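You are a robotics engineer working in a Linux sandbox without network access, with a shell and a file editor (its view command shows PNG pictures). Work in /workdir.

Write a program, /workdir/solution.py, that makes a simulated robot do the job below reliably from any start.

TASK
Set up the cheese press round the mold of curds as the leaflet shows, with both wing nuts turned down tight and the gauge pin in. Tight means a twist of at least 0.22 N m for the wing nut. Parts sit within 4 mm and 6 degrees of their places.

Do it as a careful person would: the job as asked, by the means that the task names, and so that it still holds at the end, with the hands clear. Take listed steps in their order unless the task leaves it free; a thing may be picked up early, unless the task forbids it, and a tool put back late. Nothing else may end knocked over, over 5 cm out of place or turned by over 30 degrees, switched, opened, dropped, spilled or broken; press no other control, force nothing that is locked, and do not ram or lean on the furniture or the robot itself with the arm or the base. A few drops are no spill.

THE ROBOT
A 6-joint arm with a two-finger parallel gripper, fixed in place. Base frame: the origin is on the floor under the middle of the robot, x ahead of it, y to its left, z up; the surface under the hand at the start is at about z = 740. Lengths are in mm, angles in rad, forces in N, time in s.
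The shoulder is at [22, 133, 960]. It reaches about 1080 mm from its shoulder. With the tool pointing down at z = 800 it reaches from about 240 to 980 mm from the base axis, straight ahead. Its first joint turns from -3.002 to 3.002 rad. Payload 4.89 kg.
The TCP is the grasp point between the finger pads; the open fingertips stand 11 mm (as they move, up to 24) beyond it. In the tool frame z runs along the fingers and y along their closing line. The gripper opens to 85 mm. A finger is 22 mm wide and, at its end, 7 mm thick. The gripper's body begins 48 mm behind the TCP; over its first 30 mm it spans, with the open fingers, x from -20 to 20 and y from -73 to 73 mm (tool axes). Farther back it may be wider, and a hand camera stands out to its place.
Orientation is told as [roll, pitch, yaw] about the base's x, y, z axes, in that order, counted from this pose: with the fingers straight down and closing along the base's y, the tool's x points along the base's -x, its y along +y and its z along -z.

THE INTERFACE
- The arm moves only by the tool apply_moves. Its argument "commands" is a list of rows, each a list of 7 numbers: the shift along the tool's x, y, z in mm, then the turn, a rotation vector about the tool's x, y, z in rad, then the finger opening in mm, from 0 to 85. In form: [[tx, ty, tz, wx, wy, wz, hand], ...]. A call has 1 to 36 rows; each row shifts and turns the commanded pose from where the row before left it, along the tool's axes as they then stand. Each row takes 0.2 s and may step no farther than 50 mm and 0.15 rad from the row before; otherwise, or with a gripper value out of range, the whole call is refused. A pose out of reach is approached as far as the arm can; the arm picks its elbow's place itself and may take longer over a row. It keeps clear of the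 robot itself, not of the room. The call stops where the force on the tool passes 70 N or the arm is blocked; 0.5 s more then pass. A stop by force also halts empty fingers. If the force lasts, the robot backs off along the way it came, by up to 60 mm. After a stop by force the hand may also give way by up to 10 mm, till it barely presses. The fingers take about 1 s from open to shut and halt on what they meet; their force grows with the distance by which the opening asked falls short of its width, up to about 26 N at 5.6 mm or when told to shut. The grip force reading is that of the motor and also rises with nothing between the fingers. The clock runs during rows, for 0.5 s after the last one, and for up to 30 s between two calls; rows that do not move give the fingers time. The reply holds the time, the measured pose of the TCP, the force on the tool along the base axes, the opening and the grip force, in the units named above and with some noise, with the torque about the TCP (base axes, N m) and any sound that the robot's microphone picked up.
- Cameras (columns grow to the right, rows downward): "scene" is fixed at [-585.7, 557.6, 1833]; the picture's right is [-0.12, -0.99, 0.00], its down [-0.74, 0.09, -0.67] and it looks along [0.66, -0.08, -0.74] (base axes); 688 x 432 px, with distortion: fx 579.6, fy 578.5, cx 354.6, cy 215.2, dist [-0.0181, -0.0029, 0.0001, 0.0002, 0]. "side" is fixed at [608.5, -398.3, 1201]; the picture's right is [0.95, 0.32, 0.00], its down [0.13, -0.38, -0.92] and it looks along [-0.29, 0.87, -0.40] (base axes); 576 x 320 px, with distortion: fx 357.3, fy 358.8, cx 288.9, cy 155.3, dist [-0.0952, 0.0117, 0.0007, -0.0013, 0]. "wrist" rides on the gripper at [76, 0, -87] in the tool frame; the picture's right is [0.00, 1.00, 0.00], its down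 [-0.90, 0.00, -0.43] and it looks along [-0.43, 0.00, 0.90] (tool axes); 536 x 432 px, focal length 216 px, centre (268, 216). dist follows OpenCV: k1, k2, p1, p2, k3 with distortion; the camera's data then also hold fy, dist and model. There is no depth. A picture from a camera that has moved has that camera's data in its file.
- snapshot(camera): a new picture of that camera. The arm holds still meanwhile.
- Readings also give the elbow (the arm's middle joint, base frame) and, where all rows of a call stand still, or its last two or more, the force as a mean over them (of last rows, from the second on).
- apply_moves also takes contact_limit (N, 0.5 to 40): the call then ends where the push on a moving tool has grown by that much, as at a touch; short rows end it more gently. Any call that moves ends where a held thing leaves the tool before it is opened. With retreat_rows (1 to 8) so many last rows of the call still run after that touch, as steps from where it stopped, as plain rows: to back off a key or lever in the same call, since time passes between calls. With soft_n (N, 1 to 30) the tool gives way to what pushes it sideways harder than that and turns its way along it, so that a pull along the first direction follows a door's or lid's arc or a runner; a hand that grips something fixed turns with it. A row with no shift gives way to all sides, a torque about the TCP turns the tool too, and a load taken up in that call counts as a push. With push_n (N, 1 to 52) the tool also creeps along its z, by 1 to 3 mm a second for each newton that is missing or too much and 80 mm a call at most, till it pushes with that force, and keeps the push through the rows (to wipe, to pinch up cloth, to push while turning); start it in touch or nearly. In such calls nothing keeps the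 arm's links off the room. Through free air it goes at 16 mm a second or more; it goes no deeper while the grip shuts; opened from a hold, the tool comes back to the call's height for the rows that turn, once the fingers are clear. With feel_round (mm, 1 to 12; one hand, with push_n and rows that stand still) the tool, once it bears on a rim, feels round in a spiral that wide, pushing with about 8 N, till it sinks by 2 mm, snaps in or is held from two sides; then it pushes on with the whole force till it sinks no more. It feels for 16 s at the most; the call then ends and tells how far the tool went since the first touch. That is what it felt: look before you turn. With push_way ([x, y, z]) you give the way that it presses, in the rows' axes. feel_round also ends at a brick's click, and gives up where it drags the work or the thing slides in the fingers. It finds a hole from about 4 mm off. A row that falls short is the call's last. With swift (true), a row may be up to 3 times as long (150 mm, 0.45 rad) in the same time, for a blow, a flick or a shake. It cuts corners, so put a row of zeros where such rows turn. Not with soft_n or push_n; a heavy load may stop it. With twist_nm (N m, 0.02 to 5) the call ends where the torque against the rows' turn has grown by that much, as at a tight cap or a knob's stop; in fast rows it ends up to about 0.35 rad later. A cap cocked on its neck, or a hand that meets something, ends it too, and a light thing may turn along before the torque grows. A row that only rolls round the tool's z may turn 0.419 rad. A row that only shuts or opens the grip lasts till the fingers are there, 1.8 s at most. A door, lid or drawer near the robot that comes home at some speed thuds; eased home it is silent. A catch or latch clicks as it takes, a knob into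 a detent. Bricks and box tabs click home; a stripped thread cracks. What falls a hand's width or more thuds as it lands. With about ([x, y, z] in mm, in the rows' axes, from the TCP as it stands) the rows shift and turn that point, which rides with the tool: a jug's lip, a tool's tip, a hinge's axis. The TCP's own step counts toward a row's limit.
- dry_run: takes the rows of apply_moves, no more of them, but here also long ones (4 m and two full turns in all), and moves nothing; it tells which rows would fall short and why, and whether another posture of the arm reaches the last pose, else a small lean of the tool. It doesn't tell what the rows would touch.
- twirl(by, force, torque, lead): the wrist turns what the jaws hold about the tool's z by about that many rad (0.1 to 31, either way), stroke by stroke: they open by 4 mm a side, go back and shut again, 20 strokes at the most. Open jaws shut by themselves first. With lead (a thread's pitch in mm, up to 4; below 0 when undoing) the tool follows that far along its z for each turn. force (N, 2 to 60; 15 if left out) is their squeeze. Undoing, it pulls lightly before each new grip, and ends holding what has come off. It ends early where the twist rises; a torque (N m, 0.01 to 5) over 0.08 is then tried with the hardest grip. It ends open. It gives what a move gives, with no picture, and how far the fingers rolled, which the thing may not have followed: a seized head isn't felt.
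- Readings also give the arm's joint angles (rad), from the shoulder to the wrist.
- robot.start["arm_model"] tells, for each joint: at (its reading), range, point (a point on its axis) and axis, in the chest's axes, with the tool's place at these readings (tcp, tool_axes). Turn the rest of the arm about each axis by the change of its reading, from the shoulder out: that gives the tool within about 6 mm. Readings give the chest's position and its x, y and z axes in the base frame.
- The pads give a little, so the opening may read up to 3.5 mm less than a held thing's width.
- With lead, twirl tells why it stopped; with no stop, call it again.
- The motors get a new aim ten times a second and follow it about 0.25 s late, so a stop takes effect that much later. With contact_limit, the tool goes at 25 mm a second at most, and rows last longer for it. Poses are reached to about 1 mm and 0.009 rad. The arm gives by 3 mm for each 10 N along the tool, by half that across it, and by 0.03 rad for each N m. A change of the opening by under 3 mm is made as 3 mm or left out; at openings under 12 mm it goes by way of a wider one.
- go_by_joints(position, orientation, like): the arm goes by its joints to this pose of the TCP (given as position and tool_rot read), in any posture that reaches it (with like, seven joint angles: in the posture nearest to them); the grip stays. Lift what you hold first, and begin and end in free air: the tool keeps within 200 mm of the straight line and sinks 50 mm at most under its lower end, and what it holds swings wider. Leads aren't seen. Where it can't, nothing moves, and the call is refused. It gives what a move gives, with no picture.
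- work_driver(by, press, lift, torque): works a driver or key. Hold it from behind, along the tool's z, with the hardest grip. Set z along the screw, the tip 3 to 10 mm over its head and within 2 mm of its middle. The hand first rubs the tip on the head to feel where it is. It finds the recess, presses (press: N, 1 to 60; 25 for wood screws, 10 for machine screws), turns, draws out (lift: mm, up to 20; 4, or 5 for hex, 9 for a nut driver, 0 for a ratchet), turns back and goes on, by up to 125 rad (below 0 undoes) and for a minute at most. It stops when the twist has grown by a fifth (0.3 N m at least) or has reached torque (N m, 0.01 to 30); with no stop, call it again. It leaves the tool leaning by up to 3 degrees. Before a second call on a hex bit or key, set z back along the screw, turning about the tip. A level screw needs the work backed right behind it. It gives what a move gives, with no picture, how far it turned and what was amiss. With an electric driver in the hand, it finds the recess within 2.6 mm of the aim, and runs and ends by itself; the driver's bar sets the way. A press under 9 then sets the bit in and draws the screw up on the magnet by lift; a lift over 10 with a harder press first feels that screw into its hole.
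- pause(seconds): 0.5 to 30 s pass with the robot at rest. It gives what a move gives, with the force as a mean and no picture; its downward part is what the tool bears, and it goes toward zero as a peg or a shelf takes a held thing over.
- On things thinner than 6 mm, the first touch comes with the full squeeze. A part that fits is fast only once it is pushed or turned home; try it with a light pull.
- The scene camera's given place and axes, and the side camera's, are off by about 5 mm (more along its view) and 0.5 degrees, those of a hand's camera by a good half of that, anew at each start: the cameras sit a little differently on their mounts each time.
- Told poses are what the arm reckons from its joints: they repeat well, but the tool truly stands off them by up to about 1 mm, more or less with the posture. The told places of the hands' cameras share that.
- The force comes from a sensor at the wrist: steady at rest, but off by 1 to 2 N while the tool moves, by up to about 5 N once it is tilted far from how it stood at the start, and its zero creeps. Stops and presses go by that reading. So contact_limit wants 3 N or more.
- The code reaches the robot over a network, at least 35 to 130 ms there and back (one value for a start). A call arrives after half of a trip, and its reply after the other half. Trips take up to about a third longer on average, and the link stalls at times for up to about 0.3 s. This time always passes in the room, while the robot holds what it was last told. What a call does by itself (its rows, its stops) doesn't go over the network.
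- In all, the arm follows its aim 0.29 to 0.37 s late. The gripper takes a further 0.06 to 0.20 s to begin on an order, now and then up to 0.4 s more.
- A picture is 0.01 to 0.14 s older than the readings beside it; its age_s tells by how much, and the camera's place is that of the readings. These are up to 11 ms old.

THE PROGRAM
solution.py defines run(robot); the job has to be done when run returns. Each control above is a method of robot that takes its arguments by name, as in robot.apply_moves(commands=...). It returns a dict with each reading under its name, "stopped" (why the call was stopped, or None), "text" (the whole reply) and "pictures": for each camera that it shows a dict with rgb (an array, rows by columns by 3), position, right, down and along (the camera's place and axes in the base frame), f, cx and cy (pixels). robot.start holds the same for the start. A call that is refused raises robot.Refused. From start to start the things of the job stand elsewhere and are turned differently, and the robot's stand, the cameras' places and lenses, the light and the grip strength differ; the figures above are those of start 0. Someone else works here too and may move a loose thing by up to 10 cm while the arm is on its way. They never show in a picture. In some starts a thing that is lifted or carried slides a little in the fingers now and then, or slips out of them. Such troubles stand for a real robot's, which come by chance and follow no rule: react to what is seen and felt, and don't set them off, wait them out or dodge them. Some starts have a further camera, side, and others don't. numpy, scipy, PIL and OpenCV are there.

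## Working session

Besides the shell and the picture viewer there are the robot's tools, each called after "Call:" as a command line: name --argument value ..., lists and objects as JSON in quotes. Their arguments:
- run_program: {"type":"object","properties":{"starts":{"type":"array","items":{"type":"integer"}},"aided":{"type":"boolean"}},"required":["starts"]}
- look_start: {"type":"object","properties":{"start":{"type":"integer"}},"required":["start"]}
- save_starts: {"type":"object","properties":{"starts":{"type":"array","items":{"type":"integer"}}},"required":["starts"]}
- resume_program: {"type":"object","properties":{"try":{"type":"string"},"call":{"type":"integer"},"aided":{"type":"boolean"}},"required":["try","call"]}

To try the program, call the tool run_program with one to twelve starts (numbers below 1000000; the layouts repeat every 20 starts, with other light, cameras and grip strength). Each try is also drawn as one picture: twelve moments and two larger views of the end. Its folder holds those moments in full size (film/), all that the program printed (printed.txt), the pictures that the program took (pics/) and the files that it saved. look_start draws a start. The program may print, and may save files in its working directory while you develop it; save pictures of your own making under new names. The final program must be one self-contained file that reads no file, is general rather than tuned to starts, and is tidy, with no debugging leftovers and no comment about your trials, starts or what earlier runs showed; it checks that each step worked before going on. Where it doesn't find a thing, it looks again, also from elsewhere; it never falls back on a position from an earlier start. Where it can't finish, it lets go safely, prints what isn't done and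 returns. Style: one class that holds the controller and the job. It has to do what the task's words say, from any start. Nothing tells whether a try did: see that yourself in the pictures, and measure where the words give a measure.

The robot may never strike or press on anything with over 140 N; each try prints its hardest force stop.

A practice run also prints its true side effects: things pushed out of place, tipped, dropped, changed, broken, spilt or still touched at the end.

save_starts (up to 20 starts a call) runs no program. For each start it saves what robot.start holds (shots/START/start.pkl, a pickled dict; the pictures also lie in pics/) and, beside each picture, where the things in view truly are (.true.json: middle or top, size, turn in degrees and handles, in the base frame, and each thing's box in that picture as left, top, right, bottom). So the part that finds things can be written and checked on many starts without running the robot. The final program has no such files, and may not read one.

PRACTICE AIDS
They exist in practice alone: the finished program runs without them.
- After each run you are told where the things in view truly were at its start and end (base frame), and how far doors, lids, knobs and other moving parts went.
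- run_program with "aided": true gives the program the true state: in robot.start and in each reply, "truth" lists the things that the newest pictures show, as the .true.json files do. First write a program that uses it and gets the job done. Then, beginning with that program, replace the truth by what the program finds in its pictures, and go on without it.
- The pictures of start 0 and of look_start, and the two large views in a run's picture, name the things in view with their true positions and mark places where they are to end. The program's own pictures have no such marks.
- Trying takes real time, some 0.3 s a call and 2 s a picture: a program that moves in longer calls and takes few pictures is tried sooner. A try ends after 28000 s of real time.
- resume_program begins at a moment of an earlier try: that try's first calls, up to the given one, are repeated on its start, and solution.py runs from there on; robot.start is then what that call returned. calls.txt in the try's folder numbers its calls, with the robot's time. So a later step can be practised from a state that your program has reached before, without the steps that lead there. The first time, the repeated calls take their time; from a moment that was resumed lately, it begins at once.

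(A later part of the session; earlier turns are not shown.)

```bash
cd /workdir; cat src/3_vision.py; cat tdev.py devlib.py show.sh
```

```text
# ---------------------------------------------------------------------------- vision

FREE = (30, 30, 30, 1, 1, 1)              # slacks for fitting: any pose nearby,
LEVEL = (30, 30, 0.01, 1e-5, 1e-5, 1)     # one that keeps its height and lean,
LYING = (30, 30, 0.3, 0.3, 1e-5, 1)       # or one that may also roll about the first axis


def find_edges(rgb):
    """Places, normals' angles and weights of a picture's sharp edges; soft shadows are left out."""
    fine, wide = cv2.GaussianBlur(rgb, (0, 0), 0.6), cv2.GaussianBlur(rgb, (0, 0), 2.5)
    gx, gy, wx, wy = (cv2.Scharr(im, -1, dx, 1 - dx, scale=1 / 32) for im in (fine, wide) for dx in (1, 0))
    xx, yy, xy = (gx * gx).mean(2), (gy * gy).mean(2), (gx * gy).mean(2)
    angle = 0.5 * np.arctan2(2 * xy, xx - yy)
    size = np.sqrt(0.5 * (xx + yy + np.hypot(xx - yy, 2 * xy)))
    c, s = np.cos(angle), np.sin(angle)
    slope = np.sqrt(((wx * c[..., None] + wy * s[..., None]) ** 2).mean(2))
    rows, cols = np.indices(size.shape, np.float32)
    ahead, behind = (cv2.remap(size, cols + k * c, rows + k * s, cv2.INTER_CUBIC) for k in (1, -1))
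    floor = np.percentile(size[:250], 25)
    strength = (size - slope - 0.5 * floor) / (wide.mean(2) + 25)
    keep = (size >= ahead) & (size > behind) & (strength > 0.005)
    offset = 0.5 * (ahead - behind)[keep] / (2 * size - ahead - behind)[keep]
    places = np.c_[cols[keep] + offset * c[keep], rows[keep] + offset * s[keep]]
    return places, angle[keep], np.clip(strength[keep] / 0.025, 0, 1)


def make_view(picture, camera, blockers=()):
    """A picture made ready for fitting; blockers are (solids, pose) of things in the way."""
    rgb = np.asarray(picture["rgb"], np.float32)
    places, angles, weights = find_edges(rgb)
    doubled = np.c_[np.cos(2 * angles), np.sin(2 * angles)]
    field = np.zeros((*rgb.shape[:2], 2), np.float32)
    cols, rows = np.clip(places.round().astype(int), 0, (rgb.shape[1] - 1, rgb.shape[0] - 1)).T
    field[rows, cols] = doubled * weights[:, None]
    return SimpleNamespace(
        rgb=cv2.GaussianBlur(rgb, (0, 0), 0.8), camera=camera, blockers=list(blockers), picture=picture,
        focal=np.array([picture["f"], picture.get("fy", picture["f"])]), dist=picture.get("dist"),
        centre=np.array([picture["cx"], picture["cy"]]) - 0.5, size=np.array(rgb.shape[1::-1]),
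        places=places, doubled=doubled, weights=weights, field=field, blurred={},
        tree=cKDTree(np.c_[places, 2.0 * doubled]))


def behind(view, blockers, keep=2):
    """The same view with other things in the way; the first two, the hand and its load, stay."""
    return SimpleNamespace(**{**vars(view), "blockers": view.blockers[:keep] + blockers})


def told_camera(picture):
    return pose(picture["position"], np.c_[picture["right"], picture["down"], picture["along"]])


def project(view, points):
    """Pixels of points in the base frame; far outside the picture for those behind the camera."""
    local = (points - view.camera[:3, 3]) @ view.camera[:3, :3]
    flat = local[..., :2] / np.maximum(local[..., 2:], 1e-3)
    if view.dist is not None:
        r2 = np.minimum((flat * flat).sum(-1, keepdims=True), 1.5)
        flat = flat * (1 + view.dist[0] * r2 + view.dist[1] * r2 * r2)
    return flat * view.focal + view.centre


def in_picture(view, pixels, margin=3):
    inside = (pixels > margin) & (pixels < view.size - 1 - margin)
    return inside[..., 0] & inside[..., 1]


def visible(view, points):
    """Which points lie in the picture with no known thing before them."""
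    seen = in_picture(view, project(view, points))
    seen[seen] = ~hidden(view.blockers, points[seen], view.camera[:3, 3])
    return seen


def look_up(image, pixels):
    """The image's values at the nearest pixels."""
    cols = np.clip(pixels[..., 0] + 0.5, 0, image.shape[1] - 1).astype(np.intp)
    rows = np.clip(pixels[..., 1] + 0.5, 0, image.shape[0] - 1).astype(np.intp)
    return image[rows, cols]


def edge_field(view, blur):
    """Near edges, a vector of up to unit length at twice the angle of their normal."""
    if blur not in view.blurred:
        field = cv2.GaussianBlur(view.field, (0, 0), blur) * np.float32(2.6 * blur)
        view.blurred[blur] = field / np.maximum(1, np.linalg.norm(field, axis=2, keepdims=True))
    return view.blurred[blur]


def outline(part, frame, view):
    """The part's edges that this view should show: points, pixels and normals in the picture."""
    eye = carry(inverse(frame), view.camera[:3, 3])
    edges = [part.edges]
    for solid in part.solids:
        if solid.planes is None and solid.high - solid.low > 5:
            ratio = solid.outer / flat_distance(eye, (solid.x, 0))
            for side in (1, -1) if ratio < 0.9 else ():
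                angle = heading(eye - solid.x * X) + side * np.arccos(ratio)
                foot = solid.x * X + solid.outer * bearing(angle)
                edges.append(line(foot + solid.low * Z, foot + solid.high * Z, part.step))
    edges = np.vstack(edges)
    edges = edges[~hidden([(part.solids, np.eye(4))], edges[:, :3], eye)]
    points = carry(frame, edges[:, :3])
    pixels = project(view, points)
    along = project(view, points + 0.1 * edges[:, 3:] @ frame[:3, :3].T) - pixels
    length = np.linalg.norm(along, axis=1) * np.linalg.norm(points - view.camera[:3, 3], axis=1)
    keep = visible(view, points) & (length > 0.03 * view.focal[0])
    return points[keep], pixels[keep], unit(along[keep, ::-1] * (-1, 1))


def double_angle(normals):
    return np.c_[normals[:, 0] ** 2 - normals[:, 1] ** 2, 2 * normals[:, 0] * normals[:, 1]]


def match(view, pixels, normals, reach):
    """For each point of an outline, how far off the nearest like edge is and how well it agrees."""
    doubled = double_angle(normals)
    _, index = view.tree.query(np.c_[pixels, 2.0 * doubled])
    offset = view.places[index] - pixels
    across = (offset * normals).sum(1)
    aside = np.maximum((offset * offset).sum(1) - across ** 2 - 0.6, 0)
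    parallel = np.clip((view.doubled[index] * doubled).sum(1), 0, 1) ** 2
    return across, view.weights[index] * parallel * np.exp(-0.5 * (across ** 2 + 0.5 * aside) / reach ** 2)


def agreement(part, frame, views, reach=0.8):
    """The share of the part's outline that the pictures show, from 0 to 1."""
    found = [match(view, *outline(part, frame, view)[1:], reach)[1] for view in views]
    found = np.concatenate(found)
    return found.sum() / (len(found) + 8)


def equations(view, frame, points, normals, reach):
    """Weighted rates of an outline's pixels by its part's shift and turn, and how far they are off."""
    pixels = project(view, points)
    across, weight = match(view, pixels, normals, reach)
    rate = 10 * np.stack([((project(view, points + 0.1 * step) - pixels) * normals).sum(1)
                          for step in np.eye(3)], axis=1)
    root = np.sqrt(weight)
    return np.c_[rate, np.cross(points - frame[:3, 3], rate)] * root[:, None], across * root


def nudged(frame, step):
    return pose(frame[:3, 3] + step[:3], turn(step[3:]) @ frame[:3, :3])


def fit(part, frame, views, slack=FREE, axes=np.eye(3), reaches=(2.5, 1.7, 1.2, 0.9, 0.7)):
    """Moves a pose until the part's outline lies on the edges.

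    slack tells how far the pose may well be off, along and about the given axes.
    """
    spread = np.kron(np.eye(2), axes)
    stiffness = spread @ np.diag(1 / np.square(slack)) @ spread.T
    first = frame
    for reach in reaches:
        outlines, seen_at = [(view, *outline(part, frame, view)) for view in views], frame
        for _ in range(2):
            normal = stiffness + np.diag([0.02, 0.02, 0.02, 4, 4, 4])
            pull = stiffness @ np.r_[first[:3, 3] - frame[:3, 3], rotvec(first @ inverse(frame))]
            for view, points, _, normals in outlines:
                rate, off = equations(view, frame, carry(frame @ inverse(seen_at), points), normals, reach)
                normal, pull = normal + rate.T @ rate, pull + rate.T @ off
            frame = nudged(frame, np.linalg.solve(normal, pull))
    return frame


def sweep(part, frame, views, shifts, blur, count=60):
    """A rough agreement of the part with the pictures, for each of many shifts of its pose."""
    total, weight = np.zeros(len(shifts)), 0.0
    for view in views:
        points, _, normals = outline(part, frame, view)
        if len(points) >= 8:
            pick = np.linspace(0, len(points) - 1, min(count, len(points))).astype(int)
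            field = look_up(edge_field(view, blur), project(view, points[pick] + shifts[:, None]))
            total += (field * double_angle(normals[pick])).sum(2).mean(1) * len(points)
            weight += len(points)
    return total / (weight + 8)


def grid(reach, step):
    """Level shifts within a circle."""
    x, y = np.mgrid[-(reach // step):reach // step + 1, -(reach // step):reach // step + 1] * step
    inside = np.hypot(x, y) <= reach
    return np.c_[x[inside], y[inside], np.zeros(inside.sum())]


def chart(middle, half, step=2.0):
    """The cells of a level map: its middle's pose and its half lengths along that pose's x and y."""
    y, x = np.mgrid[-half[1]:half[1] + 1:step, -half[0]:half[0] + 1:step]
    return SimpleNamespace(cells=carry(middle, np.dstack([x, y, 0 * x])), axes=middle[:3, :3], step=step)


def mapped(views, area, z, measure):
    """The mean of what measure(view, cells) tells of a map's cells at heights z; near views count more."""
    cells = area.cells * (1, 1, 0) + np.multiply.outer(z, Z)
    total, count = 0.0, 0.1
    for view in views:
        weight = (250 / np.linalg.norm(cells - view.camera[:3, 3], axis=2)) ** 2
        weight *= visible(view, cells.reshape(-1, 3)).reshape(weight.shape)
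        total, count = total + weight * measure(view, cells), count + weight
    return total / count


def edge_directions(view, cells):
    """The edges at a map's cells, as complex numbers at twice the angle of their normals on the map."""
    pixels = project(view, cells)
    field = look_up(edge_field(view, 1.2), pixels) @ (1, 1j)
    normals = np.dstack([np.cos(np.angle(field) / 2), np.sin(np.angle(field) / 2)])
    dy, dx = ((rate * normals).sum(2) for rate in np.gradient(pixels, axis=(0, 1)))
    return abs(field) * np.exp(2j * np.arctan2(dy, dx))


def stripes(view, cells):
    """How plainly the picture is finely striped at a map's cells."""
    grey = np.log(view.rgb.mean(2) + 20)
    light, dark = (cv2.morphologyEx(grey, way, np.ones((7, 7))) for way in (cv2.MORPH_CLOSE, cv2.MORPH_OPEN))
    return look_up(light - dark, project(view, cells)).clip(0, 0.6)


def oddness(view, cells):
    """How far the colour at each of a map's cells differs from that on all four sides of it."""
    colour = np.log(look_up(view.rgb, project(view, cells)) + 20)
    around = cv2.blur(colour, (4, 4))
    return np.min([np.linalg.norm(colour - np.roll(around, by, axis), axis=2)
                   for by in (10, -10) for axis in (0, 1)], axis=0).clip(0, 0.7)


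def peaks(score, apart, count):
    """Rows and columns of the highest peaks that lie so many cells apart."""
    tops = np.argwhere(score >= cv2.dilate(score, np.ones((2 * apart + 1,) * 2)))
    return sorted(map(tuple, tops), key=lambda top: -score[top])[:count]


def likely_matches(field, area, points, weights, yaws, count):
    """The level poses at which a pattern of points suits a map best; weights(yaw) are the points' own."""
    half, scores = int(np.linalg.norm(points, axis=1).max() / area.step) + 2, []
    layers = [cv2.GaussianBlur(part(field).astype(np.float32), (0, 0), 1.0) for part in (np.real, np.imag)]
    for yaw in yaws:
        cols, rows = (points @ turn(yaw * Z).T / area.step + half + 0.5).astype(int).T[:2]
        kernel = np.zeros((2 * half + 1, 2 * half + 1), np.complex64)
        np.add.at(kernel, (rows, cols), weights(yaw))
        scores.append(sum(cv2.filter2D(layer, -1, part(kernel).copy(), borderType=cv2.BORDER_CONSTANT)
                          for layer, part in zip(layers, (np.real, np.imag))))
    best = np.argmax(scores, axis=0)
    return [pose(area.cells[top] * (1, 1, 0), turn(yaws[best[top]] * Z) @ area.axes)
            for top in peaks(np.max(scores, axis=0), 8, count)]


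def likely_poses(kind, views, area, floor, count=3):
    """Upright poses on a floor at which a large part's telltale edges seem to show."""
    part, z = PARTS[kind], floor + RESTING[kind][0][2, 3]
    edges = part.edges[abs(part.edges[:, 2] - TELLTALE[kind]) < 2.5]
    normals = -double_angle(edges[:, 3:]) @ (1, 1j)
    yaws = [0.0] if part.solids[0].planes is None else np.arange(0, np.pi, min(0.05, 6 / part.radius))
    field = mapped(views, area, z + TELLTALE[kind], edge_directions)
    return [shifted(frame, z * Z) for frame in likely_matches(
        field, area, edges[:, :3], lambda yaw: normals * np.exp(2j * yaw), yaws, count)]


def lying_spring(views, place):
    """Where a spring may lie near a place on a floor: its coils make a striped patch."""
    area, points = chart(pose(place), (32, 32), 1.0), chart(pose(), (13, 21), 0.5).cells.reshape(-1, 3)
    inside = (abs(points) < (9, 16.5, 1)).all(1)
    field = mapped(views, area, place[2] + 8.5, stripes)
    frame = likely_matches(field, area, points, lambda _: inside - inside.mean(), np.arange(0, np.pi, 0.05), 1)[0]
    return shifted(frame, place[2] * Z) @ resting(8.5, 90)[0]


def likely_places(views, area, z):
    """Small spots that stand out from what is round them; those in a quiet neighbourhood come first."""
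    odd = mapped(views, area, z, oddness)
    spot, around = (cv2.GaussianBlur(odd, (0, 0), size / area.step) for size in (6, 25))
    tops = [top for top in peaks(spot - around, 4, 30) if spot[top] > around[top] + 0.07]
    return [area.cells[top] * (1, 1, 0) + z[top] * Z for top in sorted(tops, key=lambda top: 2 * around[top] - spot[top])]


def evidence(part, frame, views):
    """By how much, in mm a view, the outline that shows outweighs that which is missing."""
    found = np.concatenate([match(view, *outline(part, frame, view)[1:], 0.8)[1] for view in views])
    return (found - 0.3).sum() * part.step / len(views)


def cross_evidence(part, frame, views):
    """The evidence apart from each view's main direction; a straight edge of something else gives none."""
    total = 0.0
    for view in views:
        _, pixels, normals = outline(part, frame, view)
        found, doubled = match(view, pixels, normals, 0.8)[1], double_angle(normals)
        total += (found - 0.3)[doubled @ unit(found @ doubled) < 0.5].sum()
    return total * part.step / len(views)


def is_red(frame, views):
    """Whether a bar is red rather than of plain wood."""
    points = carry(frame, np.linspace(-80 * X, 80 * X, 8))
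    red, green, _ = sum(look_up(view.rgb, project(view, points[visible(view, points)])).sum(0) for view in views)
    return red > 1.55 * green


def best_pose(part, guesses, views, shifts):
    """The pose that suits the views best, starting from guesses that may be off by the shifts."""
    rough = []
    for guess in guesses:
        scores = sweep(part, guess, views, shifts, 1.3, 50)
        rough.append((scores.max(), shifted(guess, shifts[scores.argmax()])))
    rough[1:] = sorted(rough[1:], key=lambda item: -item[0])[:1 + min(3, len(rough) // 8)]
    fits = [fit(part, frame, views, (10, 10, 3, 0.3, 0.3, 1)) for _, frame in rough]
    return max(fits, key=lambda frame: evidence(part, frame, views))


def correct(views, change):
    for view in views:
        view.camera = view.camera @ change


def calibrate_roughly(views):
    """Shifts the views' camera to where the open finger pads look as they do."""
    shifts = np.vstack([grid(12, 1.0) + z * Z for z in np.arange(-21, 22, 1.5)])
    scores = sum(sweep(PADS, view.tool, [behind(view, [], 0)], -shifts @ view.camera[:3, :3].T, 1.3) for view in views)
    correct(views, pose(shifts[scores.argmax()]))


def calibrate(views, thing):
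    """Fits the views' camera to the open finger pads and to a level thing of known height.

    That thing's place is fitted along with it.
    """
    for reach in np.repeat((4, 3, 2, 1.4, 1, 0.7), 3):
        normal, pull = np.diag([0.02, 0.02, 0.02, 100, 100, 100, 0.02, 0.02, 1e6, 1e12, 1e12, 100]), np.zeros(12)
        for view in views:
            for seen_in, part, frame, weight, loose in ((view, thing.part, thing.pose, 1, 1),
                                                        (behind(view, [], 0), PADS, view.tool, 4, 0)):
                points, _, normals = outline(part, frame, seen_in)
                rate, off = equations(view, frame, points, normals, reach)
                axes, lever = view.camera[:3, :3], frame[:3, 3] - view.camera[:3, 3]
                row = np.c_[-rate[:, :3] @ axes, -(rate[:, 3:] + np.cross(lever, rate[:, :3])) @ axes, loose * rate]
                normal, pull = normal + weight * row.T @ row, pull + weight * row.T @ off
        step = np.linalg.solve(normal, pull)
        correct(views, nudged(np.eye(4), step[:6]))
        thing.pose = nudged(thing.pose, step[6:])
import sys; sys.path.insert(0,"/workdir")
import devlib
def run(robot):
    devlib.drive(globals(),robot,limit=9500,most=9)
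import pickle,time,os,numpy as np,cv2
NAMES={'cheese press base':'base','whey dish':'dish','curd mold':'mold','follower disc':'follower','pusher block':'pusher','press bar':'press bar','top bar':'top bar','spring seat':'seat','press spring':'spring','brass collar':'collar','gauge pin':'pin','wing nut':'nut'}
np.set_printoptions(precision=2,suppress=True,linewidth=200)
def log(*a):
    with open('log.txt','a') as f: print(*a,file=f)
class Spy:
    def __init__(s,robot,n=0): s.r=robot; s.n=n; s.start=robot.start; s.Refused=robot.Refused; s.truth=robot.start.get('truth'); s.shots=[]; s.quiet=False
    def __getattr__(s,name):
        f=getattr(s.r,name)
        def call(**k):
            r=f(**k); s.n+=1
            if r.get('truth'): s.truth=r['truth']
            if name!='snapshot' and 'position' in r:
                o={a:b for a,b in k.items() if a!='commands'}
                s.last=r
                log('  #%d R%.0f %s n=%d %s t=%.0f p=%s r=%s F=%s M=%s w=%.1f g=%.0f j6=%.2f %s %s'%(s.n,time.time()-T0,name[:5],len(k.get('commands',[])),o or '',r['clock'],np.array(r['position']),np.degrees(r['tool_rot']).round(1),np.array(r['ft_force']),np.array(r['torque']),r['grip_width'],r['grip_force'],r['joint angles'][-1],r['stopped'] or '',{a:b for a,b in r.items() if a not in('clock','position','tool_rot','ft_force','torque','grip_width','grip_force','joint angles','elbow','chest position','chest axes','stopped','text','pictures','truth','mean force',"joints allow a turn about the tool's z of") and not a.startswith('stopped')} or ''))
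            elif name=='snapshot': s.shots.append(s.n); log('  #%d R%.0f snap %s'%(s.n,time.time()-T0,k['camera']))
            return r
        return call
def save(c,name,**extra):
    d={k:v for k,v in vars(c).items() if k!='robot'}
    pickle.dump((d,c.robot.n,extra,os.getcwd()),open('/workdir/ck/%s.pkl'%name,'wb')); print('ck',name,c.robot.n)
def load(cls,robot,name):
    d,n,extra,cwd=pickle.load(open('/workdir/ck/%s.pkl'%name,'rb'))
    c=cls.__new__(cls); vars(c).update(d); c.robot=Spy(robot,n); return c,extra
def tru(c,kind):
    return [(x['centre'],x['yaw'],x['tilt']) for x in c.robot.truth if NAMES.get(x['name'])==kind]

import sys,functools,traceback
def brief(v):
    if isinstance(v,(float,np.floating)): return '%.2f'%v
    if isinstance(v,(list,tuple)): return '('+' '.join(brief(x) for x in v)+')'
    return str(v).replace('\n','')
def watch(cls,spec,G):
    """log expressions over the locals of methods when they return or raise"""
    M=sys.monitoring; M.use_tool_id(3,'dev'); codes={}
    def report(name,frame,ret,how=''):
        L=dict(G,**dict(frame.f_locals),ret=ret,tru=tru); out=[]
        for e in spec[name].split(';'):
            try: out.append(brief(eval(e,L)))
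            except Exception as x: out.append('?')
        log('#%d'%L['self'].robot.n,name+how,*out)
    def on_return(code,off,ret): report(codes[code],sys._getframe(1),ret)
    M.register_callback(3,M.events.PY_RETURN,on_return)
    for name in spec:
        f=getattr(cls,name); codes[f.__code__]=name; M.set_local_events(3,f.__code__,M.events.PY_RETURN)
        def wrap(f=f,name=name):
            @functools.wraps(f)
            def g(*a,**k):
                try: return f(*a,**k)
                except Exception as e:
                    tb=e.__traceback__.tb_next
                    report(name,tb.tb_frame,None,' FAILED[%s]'%e); raise
            return g
        setattr(cls,name,wrap())
def near_truth(c,thing):
    ts=tru(c,thing.kind) if c.robot.truth else []
    if not ts: return '-'
    t=min(ts,key=lambda t:np.linalg.norm(np.array(t[0])-thing.pose[:3,3]))
    return 'err%s T%s'%((thing.pose[:3,3]-t[0]).round(1),t[2])
SPEC={
 'calibrate_camera':'self.table;self.base.pose[:3,3];self.mount_error[:3,3];[agreement(self.base.part,self.base.pose,[v]) for v in views]',
 'survey':'carry(inverse(self.base.pose),self.mat.pose[:3,3]);self.missing(LARGE+SMALL);[(t.kind,near_truth(self,t),"ev%.0f"%t.evidence,"t%.0f"%np.degrees(np.arccos(np.clip(t.pose[2,2],-1,1)))) for t in self.things if t.kind in LARGE+SMALL]',
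 'follow_base':'seen;ret',
 'scan':'carry(inverse(self.base.pose),place)[:2].round();self.missing(LARGE+SMALL)',
 'find':'kind;ret.seen;ret.evidence;ret.pose[:3,3];"axis";ret.pose[2,2];near_truth(self,ret);ret is lying',
 'take':'step.kind;failures;grasp.cost',
 'push_clear':'thing.kind;ret;way',
 'pick':'thing.kind;"z";grasp.tool[:3,2];"seen";agreement(thing.part,frame,views);"w";grasp.width;self.reading["grip_width"];"grip";self.grip[:3,3]',
 'reach':'room;shut;touched;self.tool()[:3,3]-goal[:3,3]',
 'lay_aside':'thing.kind;spot;upright',
 'study_grip':'self.held.kind;has_slid;agreement(part,kept,views);agreement(part,slid,views);(inverse(view.tool)@kept-self.grip)[:3,3];(inverse(view.tool)@slid-self.grip)[:3,3];np.degrees(rotvec(inverse(view.tool)@slid@inverse(self.grip)))',
 'study_slot':'agreement(guide.part,frame,views);np.array(now)-np.array(was)',
 'shows_press':'ret;sum(evidence(t.part,t.pose,self.among([view],t.pose[:3,3],t)) for t in stack)',
 'aim':'thing.kind;placing.short;placing.tool[:3,2]',
 'tap':'seated[:2,3];start;end;ret',
 'check':'thing.kind;max(scores[:len(fits)]);max(scores[len(fits):]+[0]);off;carry(inverse(self.base.pose),thing.pose[:3,3]);near_truth(self,thing)',
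 'stroke':'first;angle;twist;nut.turned;nut.stiff',
 'lower':'kind;len(tried);left',
 'work':'self.steps_left()',
 'give_up':'reason',

 'turn_down':'there;nut.tight;near_truth(self,nut)',
 'recover':'',
 'advance':'step.kind;self.reading["clock"];time.time()-T0;time.process_time()',
}
T0=time.time()
def drive(G,robot,ck=None,prepare=None,spec={},limit=6300,most=14):
    """run the job with logging and a checkpoint after each step; ck resumes from one"""
    cls=G['CheesePress']; G=dict(G,near_truth=near_truth,time=time,T0=T0)
    watch(cls,dict(SPEC,**spec),G); record(cls)
    advance=cls.advance; tag=os.path.basename(os.getcwd()).replace('start',''); trouble=[]
    def stepped(c):
        if time.time()-T0>limit or len(trouble)>=most or sum('nowhere' in str(e) for e in trouble)>=3: raise TimeoutError
        try: advance(c)
        except Exception as e:
            trouble.append(e)
            if not isinstance(e,G['Setback']): log(traceback.format_exc()); print('BUG',repr(e))
            raise G['Setback'](str(e))
        keep(c,'%s_%d'%(tag,c.robot.n))
    cls.advance=stepped
    if ck:
        c,_=load(cls,robot,ck); c.reading=robot.start if 'position' in robot.start else c.reading
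        for t in c.things+[c.mat]: t.part=G['PARTS'][t.kind]
    else: c=cls(Spy(robot))
    if prepare: prepare(c)
    try: c.work()
    except TimeoutError: print('CUT OFF at',c.steps_left()[0].kind)
    print('real %.0f s, cpu %.0f s, setbacks'%(time.time()-T0,time.process_time()),[str(e)[:60] for e in trouble])
def keep(c,name):
    d={k:v for k,v in vars(c).items() if k!='robot'}
    d['reading']={k:v for k,v in d['reading'].items() if k!='pictures'}
    pickle.dump((d,c.robot.n,{},os.getcwd()),open('/workdir/ck/%s.pkl'%name,'wb'))

def record(cls):
    """note which snapshots each look took, for analysis offline"""
    look=cls.look_at; looks=[]
    def noted(c,place,*a,**k):
        first=len(c.robot.shots); views=look(c,place,*a,**k)
        looks.append(dict(by=sys._getframe(1).f_code.co_name,place=np.array(place),shots=list(range(first,len(c.robot.shots))),n=c.robot.n,truth=c.robot.truth,
                          things=[(t.kind,t.pose.copy()) for t in c.things]))
        pickle.dump(looks,open('looks.pkl','wb')); return views
    cls.look_at=noted
#!/bin/bash
# show.sh run [pattern]: the log without plain moves
grep -v '^  #' runs/$1*/log.txt | cut -c1-200
```

```bash
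cd /workdir; cat src/1_geometry.py src/4_arm.py; cat o15.py o19.py rv.py; ls runs
```

```text
"""Sets up a cheese press round a mold of curds, step by step as its leaflet shows.

Every part is known by its shape and found by fitting that shape to the edges in the hand
camera's pictures. Lengths are in mm, angles in rad, and poses are 4 x 4 matrices.
"""
from collections import Counter
from contextlib import suppress
from functools import lru_cache
from itertools import islice, product
from types import SimpleNamespace

import cv2
import numpy as np
from scipy.spatial import cKDTree
from scipy.spatial.transform import Rotation

X, Y, Z = np.eye(3)
DOWN = np.diag([-1.0, 1.0, -1.0])       # the tool's axes at zero roll, pitch and yaw
Setback = RuntimeError                  # raised where a step has gone wrong and may be tried anew


# ---------------------------------------------------------------------------- geometry

def unit(vector):
    vector = np.asarray(vector, float)
    return vector / (np.sqrt(np.einsum("...i,...i", vector, vector))[..., None] + 1e-12)


def turn(vector):
    """The rotation matrix of a rotation vector."""
    return cv2.Rodrigues(np.asarray(vector, float))[0]


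def rotvec(matrix):
    return Rotation.from_matrix(matrix[:3, :3]).as_rotvec()


def pose(place=(0, 0, 0), axes=np.eye(3)):
    matrix = np.eye(4)
    matrix[:3, :3], matrix[:3, 3] = axes, place
    return matrix


def inverse(frame):
    return pose(-frame[:3, :3].T @ frame[:3, 3], frame[:3, :3].T)


def carry(frame, points):
    """Points given in a frame, in that frame's parent."""
    return np.asarray(points, float) @ frame[:3, :3].T + frame[:3, 3]


def shifted(frame, by):
    return pose(frame[:3, 3] + by, frame[:3, :3])


def heading(vector):
    return np.arctan2(vector[1], vector[0])


def bearing(angle):
    """The level direction at this angle from x."""
    return np.array([np.cos(angle), np.sin(angle), 0.0])


def angle_between(a, b):
    return np.arccos(np.clip(unit(a) @ unit(b), -1, 1))


def swing(a, b):
    """The smallest rotation that takes direction a to direction b."""
    axis = np.cross(a, b)
    if np.linalg.norm(axis) < 1e-9:
        axis = np.cross(a, unit([0.6, 0.7, 0.1]))
    return turn(unit(axis) * angle_between(a, b))


def flat_distance(a, b):
    return np.hypot(a[0] - b[0], a[1] - b[1])


def facing_away(frame):
    """A level pose, turned round if need be so that its y points away from the robot."""
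    return frame @ pose(axes=turn(np.pi * (frame[:2, 1] @ frame[:2, 3] < 0) * Z))


def levelled(frame):
    """The nearest pose whose z is upright or upside down."""
    return pose(frame[:3, 3], swing(frame[:3, 2], np.copysign(1, frame[2, 2]) * Z) @ frame[:3, :3])


def tube(inner, outer, low, high, x=0.0):
    """An upright tube, or with inner = 0 a cylinder."""
    return SimpleNamespace(inner=inner, outer=outer, low=low, high=high, x=x, planes=None,
                           middle=np.array([x, 0, (low + high) / 2]), radius=np.hypot(outer, (high - low) / 2))


def prism(polygon, low, high, axes=np.eye(3)):
    """A convex polygon (corners anticlockwise) drawn out along the third of the axes."""
    corners = np.array(polygon, float)
    sides = np.roll(corners, -1, axis=0) - corners
    normals = unit(np.c_[sides[:, 1], -sides[:, 0], np.zeros(len(sides))])
    reach = np.r_[(normals[:, :2] * corners).sum(1), high, -low]
    return SimpleNamespace(corners=corners, low=low, high=high, axes=axes, reach=reach[:, None],
                           planes=np.r_[normals, [Z, -Z]] @ axes.T, middle=axes @ (*corners.mean(0), (low + high) / 2),
                           radius=np.hypot(np.linalg.norm(corners - corners.mean(0), axis=1).max(), (high - low) / 2))


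def box(x, y, z, chamfer=0.0):
    (x0, x1), (y0, y1), c = sorted(x), sorted(y), chamfer
    corners = [(x0 + c, y0), (x1 - c, y0), (x1, y0 + c), (x1, y1 - c),
               (x1 - c, y1), (x0 + c, y1), (x0, y1 - c), (x0, y0 + c)]
    return prism(corners if c else corners[::2], *sorted(z))


def pierced(solid, points, sight, skin=0.25):
    """Which of the lines from the points along their sights pass through a solid; both are 3 x n."""
    if solid.planes is not None:
        rate = solid.planes @ sight
        cut = (solid.reach - skin - solid.planes @ points) / rate
        return np.where(rate < 0, cut, 0).max(0) < np.where(rate > 0, cut, 1).min(0)
    ends = ((np.array([[solid.low + skin], [solid.high - skin]]) - points[2]) / sight[2]).clip(0, 1)
    enter, leave, start, step = ends.min(0), ends.max(0), points[:2] - solid.middle[:2, None], sight[:2]
    nearest = (-(start * step).sum(0) / (step * step).sum(0)).clip(enter, leave)
    near, a, b = (np.hypot(*(start + t * step)) for t in (nearest, enter, leave))
    return (enter < leave) & (near < solid.outer - skin) & (np.maximum(a, b) > solid.inner + skin)


def hidden(blockers, points, eye):
    """Which of the points are hidden from the eye by blockers, each of them (solids, pose)."""
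    rays, covered = unit(points - eye), np.zeros(len(points), bool)
    for solids, frame in blockers:
        own_eye = (eye - frame[:3, 3]) @ frame[:3, :3]
        for solid in solids:
            way = frame[:3, :3] @ (solid.middle - own_eye)
            room = way @ way - solid.radius ** 2
            near = np.flatnonzero(~covered & (rays @ way > (np.sqrt(room) if room > 0 else -np.inf)))
            if len(near):
                ends = frame[:3, :3].T @ (points[near] - frame[:3, 3]).T
                covered[near] = pierced(solid, ends, own_eye[:, None] - ends + 1e-9)
    return covered


def distance_to(solids, points):
    """About how far each point lies outside the solids; below zero inside them."""
    nearest = np.full(len(points), np.inf)
    for solid in solids:
        if solid.planes is None:
            radius = np.hypot(points[:, 0] - solid.x, points[:, 1])
            gaps = [radius - solid.outer, solid.inner - radius if solid.inner else -radius - 99,
                    points[:, 2] - solid.high, solid.low - points[:, 2]]
        else:
            gaps = solid.planes @ points.T - solid.reach
        nearest = np.minimum(nearest, np.max(gaps, axis=0))
    return nearest


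def circle(radius, z, step, x=0.0):
    """Points on a level circle, each followed by its tangent."""
    angles = np.linspace(0, 2 * np.pi, max(12, int(2 * np.pi * radius / step)), endpoint=False)
    c, s, zero = np.cos(angles), np.sin(angles), np.zeros(len(angles))
    return np.c_[x + radius * c, radius * s, z + zero, -s, c, zero]


def line(a, b, step):
    """Points on a straight edge, each followed by its tangent."""
    a, b = np.asarray(a, float), np.asarray(b, float)
    count = max(1, round(np.linalg.norm(b - a) / step))
    along = (np.arange(count)[:, None] + 0.5) / count
    return np.c_[a + along * (b - a), np.tile(unit(b - a), (count, 1))]


def rims(solid, step, levels=None):
    """The edges round a solid's two end faces, or round its cuts at other levels."""
    levels = (solid.low, solid.high) if levels is None else levels
    if solid.planes is None:
        return np.vstack([circle(r, z, step, solid.x)
                          for r in (solid.inner, solid.outer) if r for z in levels])
    return np.vstack([line(solid.axes @ (*a, z), solid.axes @ (*b, z), step) for z in levels
                      for a, b in zip(solid.corners, np.roll(solid.corners, -1, axis=0))])


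def skin_points(solids, step):
    """Points spread over the solids' sides and tops."""
    points = []
    for solid in solids:
        levels = np.linspace(solid.low, solid.high, 2 + int((solid.high - solid.low) / step))
        points.append(rims(solid, step, levels)[:, :3])
        if solid.planes is not None or not solid.inner:
            rim = rims(solid, 2 * step, [solid.high])[:, :3]
            middle = rim.mean(0)
            rings = np.linalg.norm(rim - middle, axis=1).min() // (2 * step) + 1
            points += [middle + (rim - middle) * k / rings for k in np.arange(rings)]
    return np.vstack(points)


def shape(solids, step, marks=(), edges=None):
    """A part: its solids, and the edges that show on it, with round marks (radius, z, x)."""
    edges = [rims(solid, step) for solid in solids] if edges is None else edges
    edges = np.vstack(edges + [circle(r, z, min(step, 2.0) if r < 10 else step, x) for r, z, x in marks])
    edges = edges[distance_to(solids, edges[:, :3]) > -0.2]
    skin = skin_points(solids, 5.0)
    return SimpleNamespace(solids=solids, edges=edges, step=step, skin=skin,
                           radius=np.linalg.norm(skin, axis=1).max())


# ---------------------------------------------------------------------------- the arm

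SMALLEST = np.r_[1, 1, 1, np.radians([0.5, 0.5, 0.5])]      # the arm's smallest shifts and turns
STANDOFF = 40.0     # from this far the hand has a last look at what it is about to take
HOVER = 26.0        # and from this high above it at the place where that is to go


def arm_pose(arm, joints):
    """The tool's pose at these joint angles, with a point on each joint's axis and the axes."""
    frame, points, axes = arm.chest, [], []
    for point, axis, change in zip(arm.points, arm.axes, joints - arm.at):
        points.append(carry(frame, point))
        axes.append(frame[:3, :3] @ axis)
        rotation = turn(axis * change)
        frame = frame @ pose(point - rotation @ point, rotation)
    return frame @ arm.tool, np.array(points), np.array(axes)


def arm_joints(arm, tool, near):
    """Joint angles close to the given ones that bring the tool to a pose, or None."""
    joints = np.array(near, float)
    for _ in range(30):
        reached, points, axes = arm_pose(arm, joints)
        rotation = cv2.Rodrigues(tool[:3, :3] @ reached[:3, :3].T)[0].ravel()
        miss = np.r_[(tool[:3, 3] - reached[:3, 3]) / 400, rotation]
        if abs(miss).max() < 1e-3:
            return joints
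        rates = np.c_[np.cross(axes, reached[:3, 3] - points) / 400, axes].T
        step = np.linalg.solve(rates.T @ rates + 1e-4 * np.eye(6), rates.T @ miss)
        joints += step / max(1, abs(step).max() / 0.4)
    return None


def arm_balls(arm, joints):
    """Middles and radii of balls that cover the forearm and the wrist."""
    _, points, axes = arm_pose(arm, joints)
    links = [(points[2], points[3] - 120 * axes[2], 42), (points[3] + 160 * axes[3], points[4], 46),
             (points[4], points[5] - 100 * axes[5], 46), (points[5] - 140 * axes[5], points[5], 46)]
    along = np.linspace(0, 1, 9)[:, None]
    return (np.vstack([a + along * (b - a) for a, b, _ in links]),
            np.repeat([radius for _, _, radius in links], len(along)))


def tool_axes(yaw, pitch=0.0, roll=0.0):
    return turn(yaw * Z) @ turn(pitch * Y) @ turn(roll * X) @ DOWN


def poses_between(start, goal, step=40.0, long_way=False):
    """Poses along a straight move, in steps that one row may take."""
    lean = rotvec(swing(start[:3, 2], goal[:3, 2]))
    twist = rotvec((turn(lean) @ start[:3, :3]).T @ goal[:3, :3])[2]
    twist -= 2 * np.pi * np.sign(twist) * long_way
    shift = goal[:3, 3] - start[:3, 3]
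    count = int(np.ceil(max(np.linalg.norm(shift) / step, np.hypot(np.linalg.norm(lean), twist) / 0.14, 1)))
    return [pose(start[:3, 3] + t * shift, turn(t * lean) @ start[:3, :3] @ turn(t * twist * Z))
            for t in np.arange(1, count + 1) / count]

import sys,time
from o14 import *
class Went(Exception): pass
def plan(c,t,step):
    out=[]
    c.find=lambda kind:t
    def pick(thing,g):
        P=c.placings(t,inverse(g.tool)@t.pose,g.width,c.slot(step))
        out.append('pick w%.0f/%.0f cost %.2f z%s grip%s room %.1f'%(g.width,g.opening,g.cost,g.tool[:3,2].round(2),(inverse(g.tool)@t.pose)[:3,3].round(1),c.headroom(g.tool,g.width)))
        c.held,c.grip,c.width=t,inverse(g.tool)@t.pose,g.width
        if P: out.append('place z%s short %.0f'%(P[0].tool[:3,2].round(1),P[0].short))
    def travel(goal): out.append(('aside' if c.held else 'PUSH')+' at %s x%s z%s'%(carry(inverse(c.mat.pose),goal[:3,3]).round(),(c.mat.pose[:3,:3].T@goal[:3,0]).round(1),goal[:3,2].round(1))); raise Went
    c.pick,c.travel=pick,travel
    try: c.take(step)
    except Went: pass
    except Setback as e: out.append('SETBACK %s'%e)
    c.held=c.grip=None
    return ' | '.join(out)
if __name__=='__main__':
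  for name in sys.argv[1:]:
    c=st(name); print('==',name); c.failed=[]
    put(c,list(carry(c.base.pose,(250,-150,200))),[0,0,45],85)
    for step in c.steps_left():
        t=next((t for t in c.known(step.kind) if not t.step),None)
        if t is None: print('no',step.kind); continue
        tilt=np.degrees(np.arccos(np.clip(t.pose[2,2],-1,1)))
        if step.kind in SMALL:
            t0=time.time(); r=plan(c,t,step)
            if tilt>5 or 'cost 0.0' not in r or 'place' not in r: print(step.kind,'%.0f'%tilt,carry(inverse(c.mat.pose),t.pose[:3,3]).round(),r,'%.1fs'%(time.time()-t0))
        t.pose=c.slot(step).pose; t.step=step
from o7 import *
run=sys.argv[1]; n=int(sys.argv[2]); kind=sys.argv[3]
c,files,looks=runload(run)
l=[l for l in looks if l['n']==n][0]
c.things=[make_thing(k,p) for k,p in l['things']]
c.base=c.things[0]
vs=[vw(c,files[i]) for i in l['shots']]
T=[t for t in truths(l['truth']) if t[0]==kind]
t=min(T,key=lambda t:flat_distance(t[1],l['place'])); print(t,l['place'])
print('leads',[ (p-t[1]).round() for p in c.leads(vs,chart(pose(l['place'],c.mat.pose[:3,:3]),(135,135),3.0))])
lead=l['place']
nr=c.best_views(vs,lead); print(len(nr))
R=sorted((c.identify(k,nr,pose(lead),8) for k in SMALL[:4]),key=lambda t:-t.evidence)
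for b in R: print(b.kind,b.evidence,b.sure,cross_evidence(b.part,b.pose,nr),(b.pose[:3,3]-t[1]).round(1),b.pose[:3,2])
b=[b for b in R if b.kind==kind][0]
mont([draw(v,[(b.part,b.pose)],centre=t[1],half=45,s=4) for v in c.among(vs,lead)],'pics/m1.png',3)
"""reload pictures of a run with the calibration of a checkpoint"""
from viz import *
import viz
np.set_printoptions(precision=2,suppress=True,linewidth=200)
def pic(path):
    j=json.load(open(path+'.json')); j['rgb']=cv2.imread(path+'.png')[:,:,::-1].copy(); return j
def state(name):
    d,n,extra,cwd=pickle.load(open('/workdir/ck/%s.pkl'%name,'rb'))
    c=CheesePress.__new__(CheesePress); vars(c).update(d); return c
def vw(c,path,w=85):
    c.reading=dict(c.reading,grip_width=w); return c.view(pic(path))
def runload(run):
    """controller after the survey, all wrist pictures in snapshot order, and the looks"""
    tag=run.replace('start','')
    ck=sorted(glob.glob('/workdir/ck/%s_*.pkl'%tag),key=lambda f:int(f[:-4].split('_')[-1]))[0]
    c=state(os.path.basename(ck)[:-4])
    for t in c.things+[c.mat]: t.part=PARTS[t.kind]
    files=sorted(f[:-5] for f in glob.glob('/workdir/runs/%s/pics/*.json'%run) if not os.path.basename(f).startswith('000') and not f.endswith('.true.json'))
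    files.sort(key=lambda f:int(os.path.basename(f).split('_')[0]))
    looks=pickle.load(open('/workdir/runs/%s/looks.pkl'%run,'rb'))
    return c,files,looks
import os
002_start0
003_start0
004_start0
005_start0
006_start1
006_start17
007_start17
008_start17
009_start17
010_start17
011_start17
012_start17
013_start2
014_start2
015_start2
016_start2
017_start2
018_start2
019_start2
020_start2
021_start2
022_start11
022_start2
022_start9
023_start1
024_start0
024_start10
024_start3
024_start4
024_start5
024_start6
024_start7
024_start8
025_start20
025_start21
025_start27
025_start29
026_start20
026_start21
026_start27
026_start29
027_start26
027_start28
027_start37
027_start38
028_start22
028_start24
028_start46
028_start57
029_start23
029_start42
029_start66
029_start77
030_start34
030_start47
030_start48
030_start58
```

```bash
cd /workdir; grep -n -E '^ *#(49[0-9]|50[0-9]|51[0-9]|52[0-2]) ' runs/030_start48/log.txt | cut -c1-260
```

```text
688:  #490 R3369 snap wrist
689:  #491 R3373 apply n=6  t=869 p=[753.1 312.2 865.6] r=[-0.3  0.  45.1] F=[ 0.7  0.  -0.5] M=[0.03 0.1  0.01] w=85.1 g=0 j6=-0.54  
690:  #492 R3373 snap wrist
691:  #493 R3378 apply n=5  t=871 p=[660.9 404.1 865.4] r=[ 0.  -0.2 45. ] F=[ 1.1 -0.2 -0.2] M=[0.06 0.13 0.01] w=85.1 g=0 j6=-0.38  
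692:  #494 R3378 snap wrist
693:#494 find nut 0.55 58.04 [710.58 361.46 760.06] axis 0.00 err[-0.4  0.5  0.1] T90 True
694:  #495 R3386 apply n=20  t=877 p=[708.  363.3 815.1] r=[  0.2  -0.1 134.4] F=[ 0.8 -0.3 -0.3] M=[0.06 0.09 0.04] w=54.1 g=0 j6=-2.02  
695:  #496 R3387 snap wrist
696:  #497 R3391 apply n=11 {'contact_limit': 5.0} t=880 p=[708.2 363.3 784.1] r=[  0.2  -0.1 134.4] F=[0.4 0.3 0.4] M=[-0.01  0.05  0.02] w=54.1 g=0 j6=-2.02  
697:  #498 R3393 apply n=2  t=881 p=[707.9 363.2 782.2] r=[ -0.3  -0.4 133.9] F=[ 0.7 -0.3 -0.4] M=[0.05 0.08 0.03] w=54.1 g=0 j6=-2.01  
698:  #499 R3396 apply n=8 {'contact_limit': 4.0} t=883 p=[707.6 363.2 774.9] r=[ -0.3  -0.4 134. ] F=[ 1.  -0.3 -0.5] M=[0.07 0.15 0.02] w=54.1 g=0 j6=-2.01  
699:  #500 R3414 apply n=6 {'contact_limit': 4.0} t=885 p=[707.8 363.4 771.9] r=[ -0.2  -0.4 134. ] F=[ 0.5 -0.5  0.2] M=[0.02 0.1  0.02] w=54.4 g=0 j6=-2.01 stopped in row 6: the force on the tool changed by as much as was asked; the commanded pose now lies o
700:  #501 R3419 apply n=1  t=886 p=[707.6 363.2 774. ] r=[ -0.3  -0.4 134. ] F=[ 0.2 -0.1 -0.4] M=[0.03 0.02 0.01] w=54.1 g=0 j6=-2.01  
701:#501 reach 2.72 0.60 True [ 0.01 -0.01 -1.33]
702:  #502 R3440 apply n=1  t=888 p=[707.5 363.2 774.4] r=[ -0.2  -0.4 134. ] F=[ 0.1  0.  -0.2] M=[0.   0.03 0.  ] w=40.6 g=26 j6=-2.01  
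703:  #503 R3449 apply n=3 {'contact_limit': 15.0} t=890 p=[707.5 363.3 803.7] r=[ -0.3  -0.4 134. ] F=[ 0.3 -0.2 -1.2] M=[0.05 0.06 0.  ] w=40.6 g=26 j6=-2.01  
704:#503 pick nut z [ 0. -0. -1.] seen 0.52 w 42 40.60 grip [ 3.57  0.   14.32]
705:#503 take nut 0 2.59
706:  #504 R3464 apply n=25  t=896 p=[387.  764.4 993.5] r=[  4.6 -89.8  37.7] F=[ 0.3  0.7 -1.7] M=[ 0.17 -0.09  0.03] w=40.6 g=27 j6=0.00  
707:  #505 R3465 snap wrist
708:#505 study_grip nut False 0.52 0.56 [ 0.35 -0.09  0.01] [ 0.33 -0.06  0.89] [ 0.39 -1.09 -0.82]
709:#505 shows_press False -109.50
710:  #506 R3473 apply n=13  t=900 p=[ 501.9  614.5 1078.8] r=[-0.1 -0.3 45.1] F=[ 0.9 -1.   0. ] M=[ 0.18  0.11 -0.01] w=40.6 g=26 j6=-0.02  
711:  #507 R3474 snap wrist
712:  #508 R3480 apply n=6  t=902 p=[ 374.4  740.9 1077.9] r=[-0.1  0.  45.1] F=[ 1.6 -0.7  0. ] M=[0.13 0.24 0.02] w=40.6 g=26 j6=0.21  
713:  #509 R3481 snap wrist
714:#509 follow_base 0.63 False
715:  #510 R3492 apply n=13  t=906 p=[388.6 763.  995. ] r=[ 74.5 -89.7 -32. ] F=[ 1.   0.3 -1. ] M=[ 0.1  -0.01  0.11] w=40.6 g=26 j6=0.01  
716:  #511 R3493 snap wrist
717:#511 study_grip nut False 0.54 0.56 [ 0.21 -0.07  0.01] [-0.9  -0.07  1.62] [-0.26 -1.47  0.37]
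718:#511 study_slot 0.12 [[0. 0. 0.]]
719:#511 aim nut 0.00 [0.74 0.67 0.  ]
720:  #512 R3497 apply n=2  t=908 p=[388.4 763.9 980. ] r=[-123.3  -89.6  165.3] F=[ 0.7  0.7 -1.2] M=[ 0.08 -0.02  0.06] w=40.6 g=26 j6=-0.01  
721:  #513 R3500 apply n=2  t=909 p=[385.5 767.1 973.9] r=[ 159.1  -89.6 -116.5] F=[ 0.7  0.4 -1.9] M=[ 0.19 -0.1   0.11] w=40.6 g=26 j6=0.00  
722:  #514 R3504 apply n=1  t=911 p=[384.6 767.5 974.2] r=[ 159.   -89.6 -117. ] F=[ 0.7  0.8 -1.4] M=[ 0.14 -0.06  0.07] w=40.6 g=26 j6=0.00  
723:  #515 R3523 apply n=13 {'contact_limit': 4.0} t=913 p=[384.5 767.4 967.5] r=[ 161.1  -89.6 -119.1] F=[ 1.2  1.1 -0.6] M=[ 0.1  -0.02  0.04] w=40.6 g=26 j6=0.00 stopped in row 11: the force on the tool changed by as much as was asked; the commanded pose no
724:#515 tap [385.52 766.95] 10 -3 (3.14 [-0.03 -0.06])
725:  #516 R3531 apply n=1  t=914 p=[384.5 767.3 971.6] r=[ 158.5  -89.7 -116.4] F=[ 0.5  0.8 -1.9] M=[ 0.17 -0.11  0.02] w=40.6 g=25 j6=0.00  
726:  #517 R3540 apply n=2  t=915 p=[387.1 766.1 971.6] r=[ 159.6  -89.6 -117.6] F=[ 0.3  0.3 -1.5] M=[ 0.14 -0.05  0.05] w=33.6 g=0 j6=0.00 stopped in row 1: the held thing left the tool; the commanded pose is now the measured one {'heard': 'thud'}
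727:#517 tap FAILED[stopped in row 1: the held thing left the tool; the commanded pose is now the measured one] [389. 764.] 7.14 -1.86 None
728:#517 lower FAILED[stopped in row 1: the held thing left the tool; the commanded pose is now the measured one] nut 0 ?
729:#517 advance FAILED[stopped in row 1: the held thing left the tool; the commanded pose is now the measured one] nut 914.80 3539.57 86.43
730:  #518 R3545 apply n=1  t=916 p=[387.3 765.7 971.5] r=[ 159.4  -89.6 -117.4] F=[ 0.4  0.4 -1.6] M=[ 0.17 -0.08  0.06] w=39.7 g=0 j6=0.00  
731:  #519 R3548 apply n=6 {'contact_limit': 10.0} t=918 p=[364.9 746.  971.6] r=[ 159.7  -89.6 -117.7] F=[ 0.5  1.2 -1.2] M=[ 0.14 -0.05 -0.02] w=39.7 g=0 j6=0.00  
732:#519 recover ?
733:  #520 R3564 apply n=24  t=925 p=[351.5 828.8 893. ] r=[  0.    0.  131.1] F=[ 0.9 -0.2 -0.8] M=[0.05 0.11 0.01] w=85.1 g=0 j6=-1.21  
734:  #521 R3565 snap wrist
735:  #522 R3574 apply n=14  t=928 p=[ 440.7  726.5 1039.9] r=[-0.3  0.  45. ] F=[ 1.1  0.  -0.6] M=[0.02 0.16 0.  ] w=85.1 g=0 j6=0.14  
```

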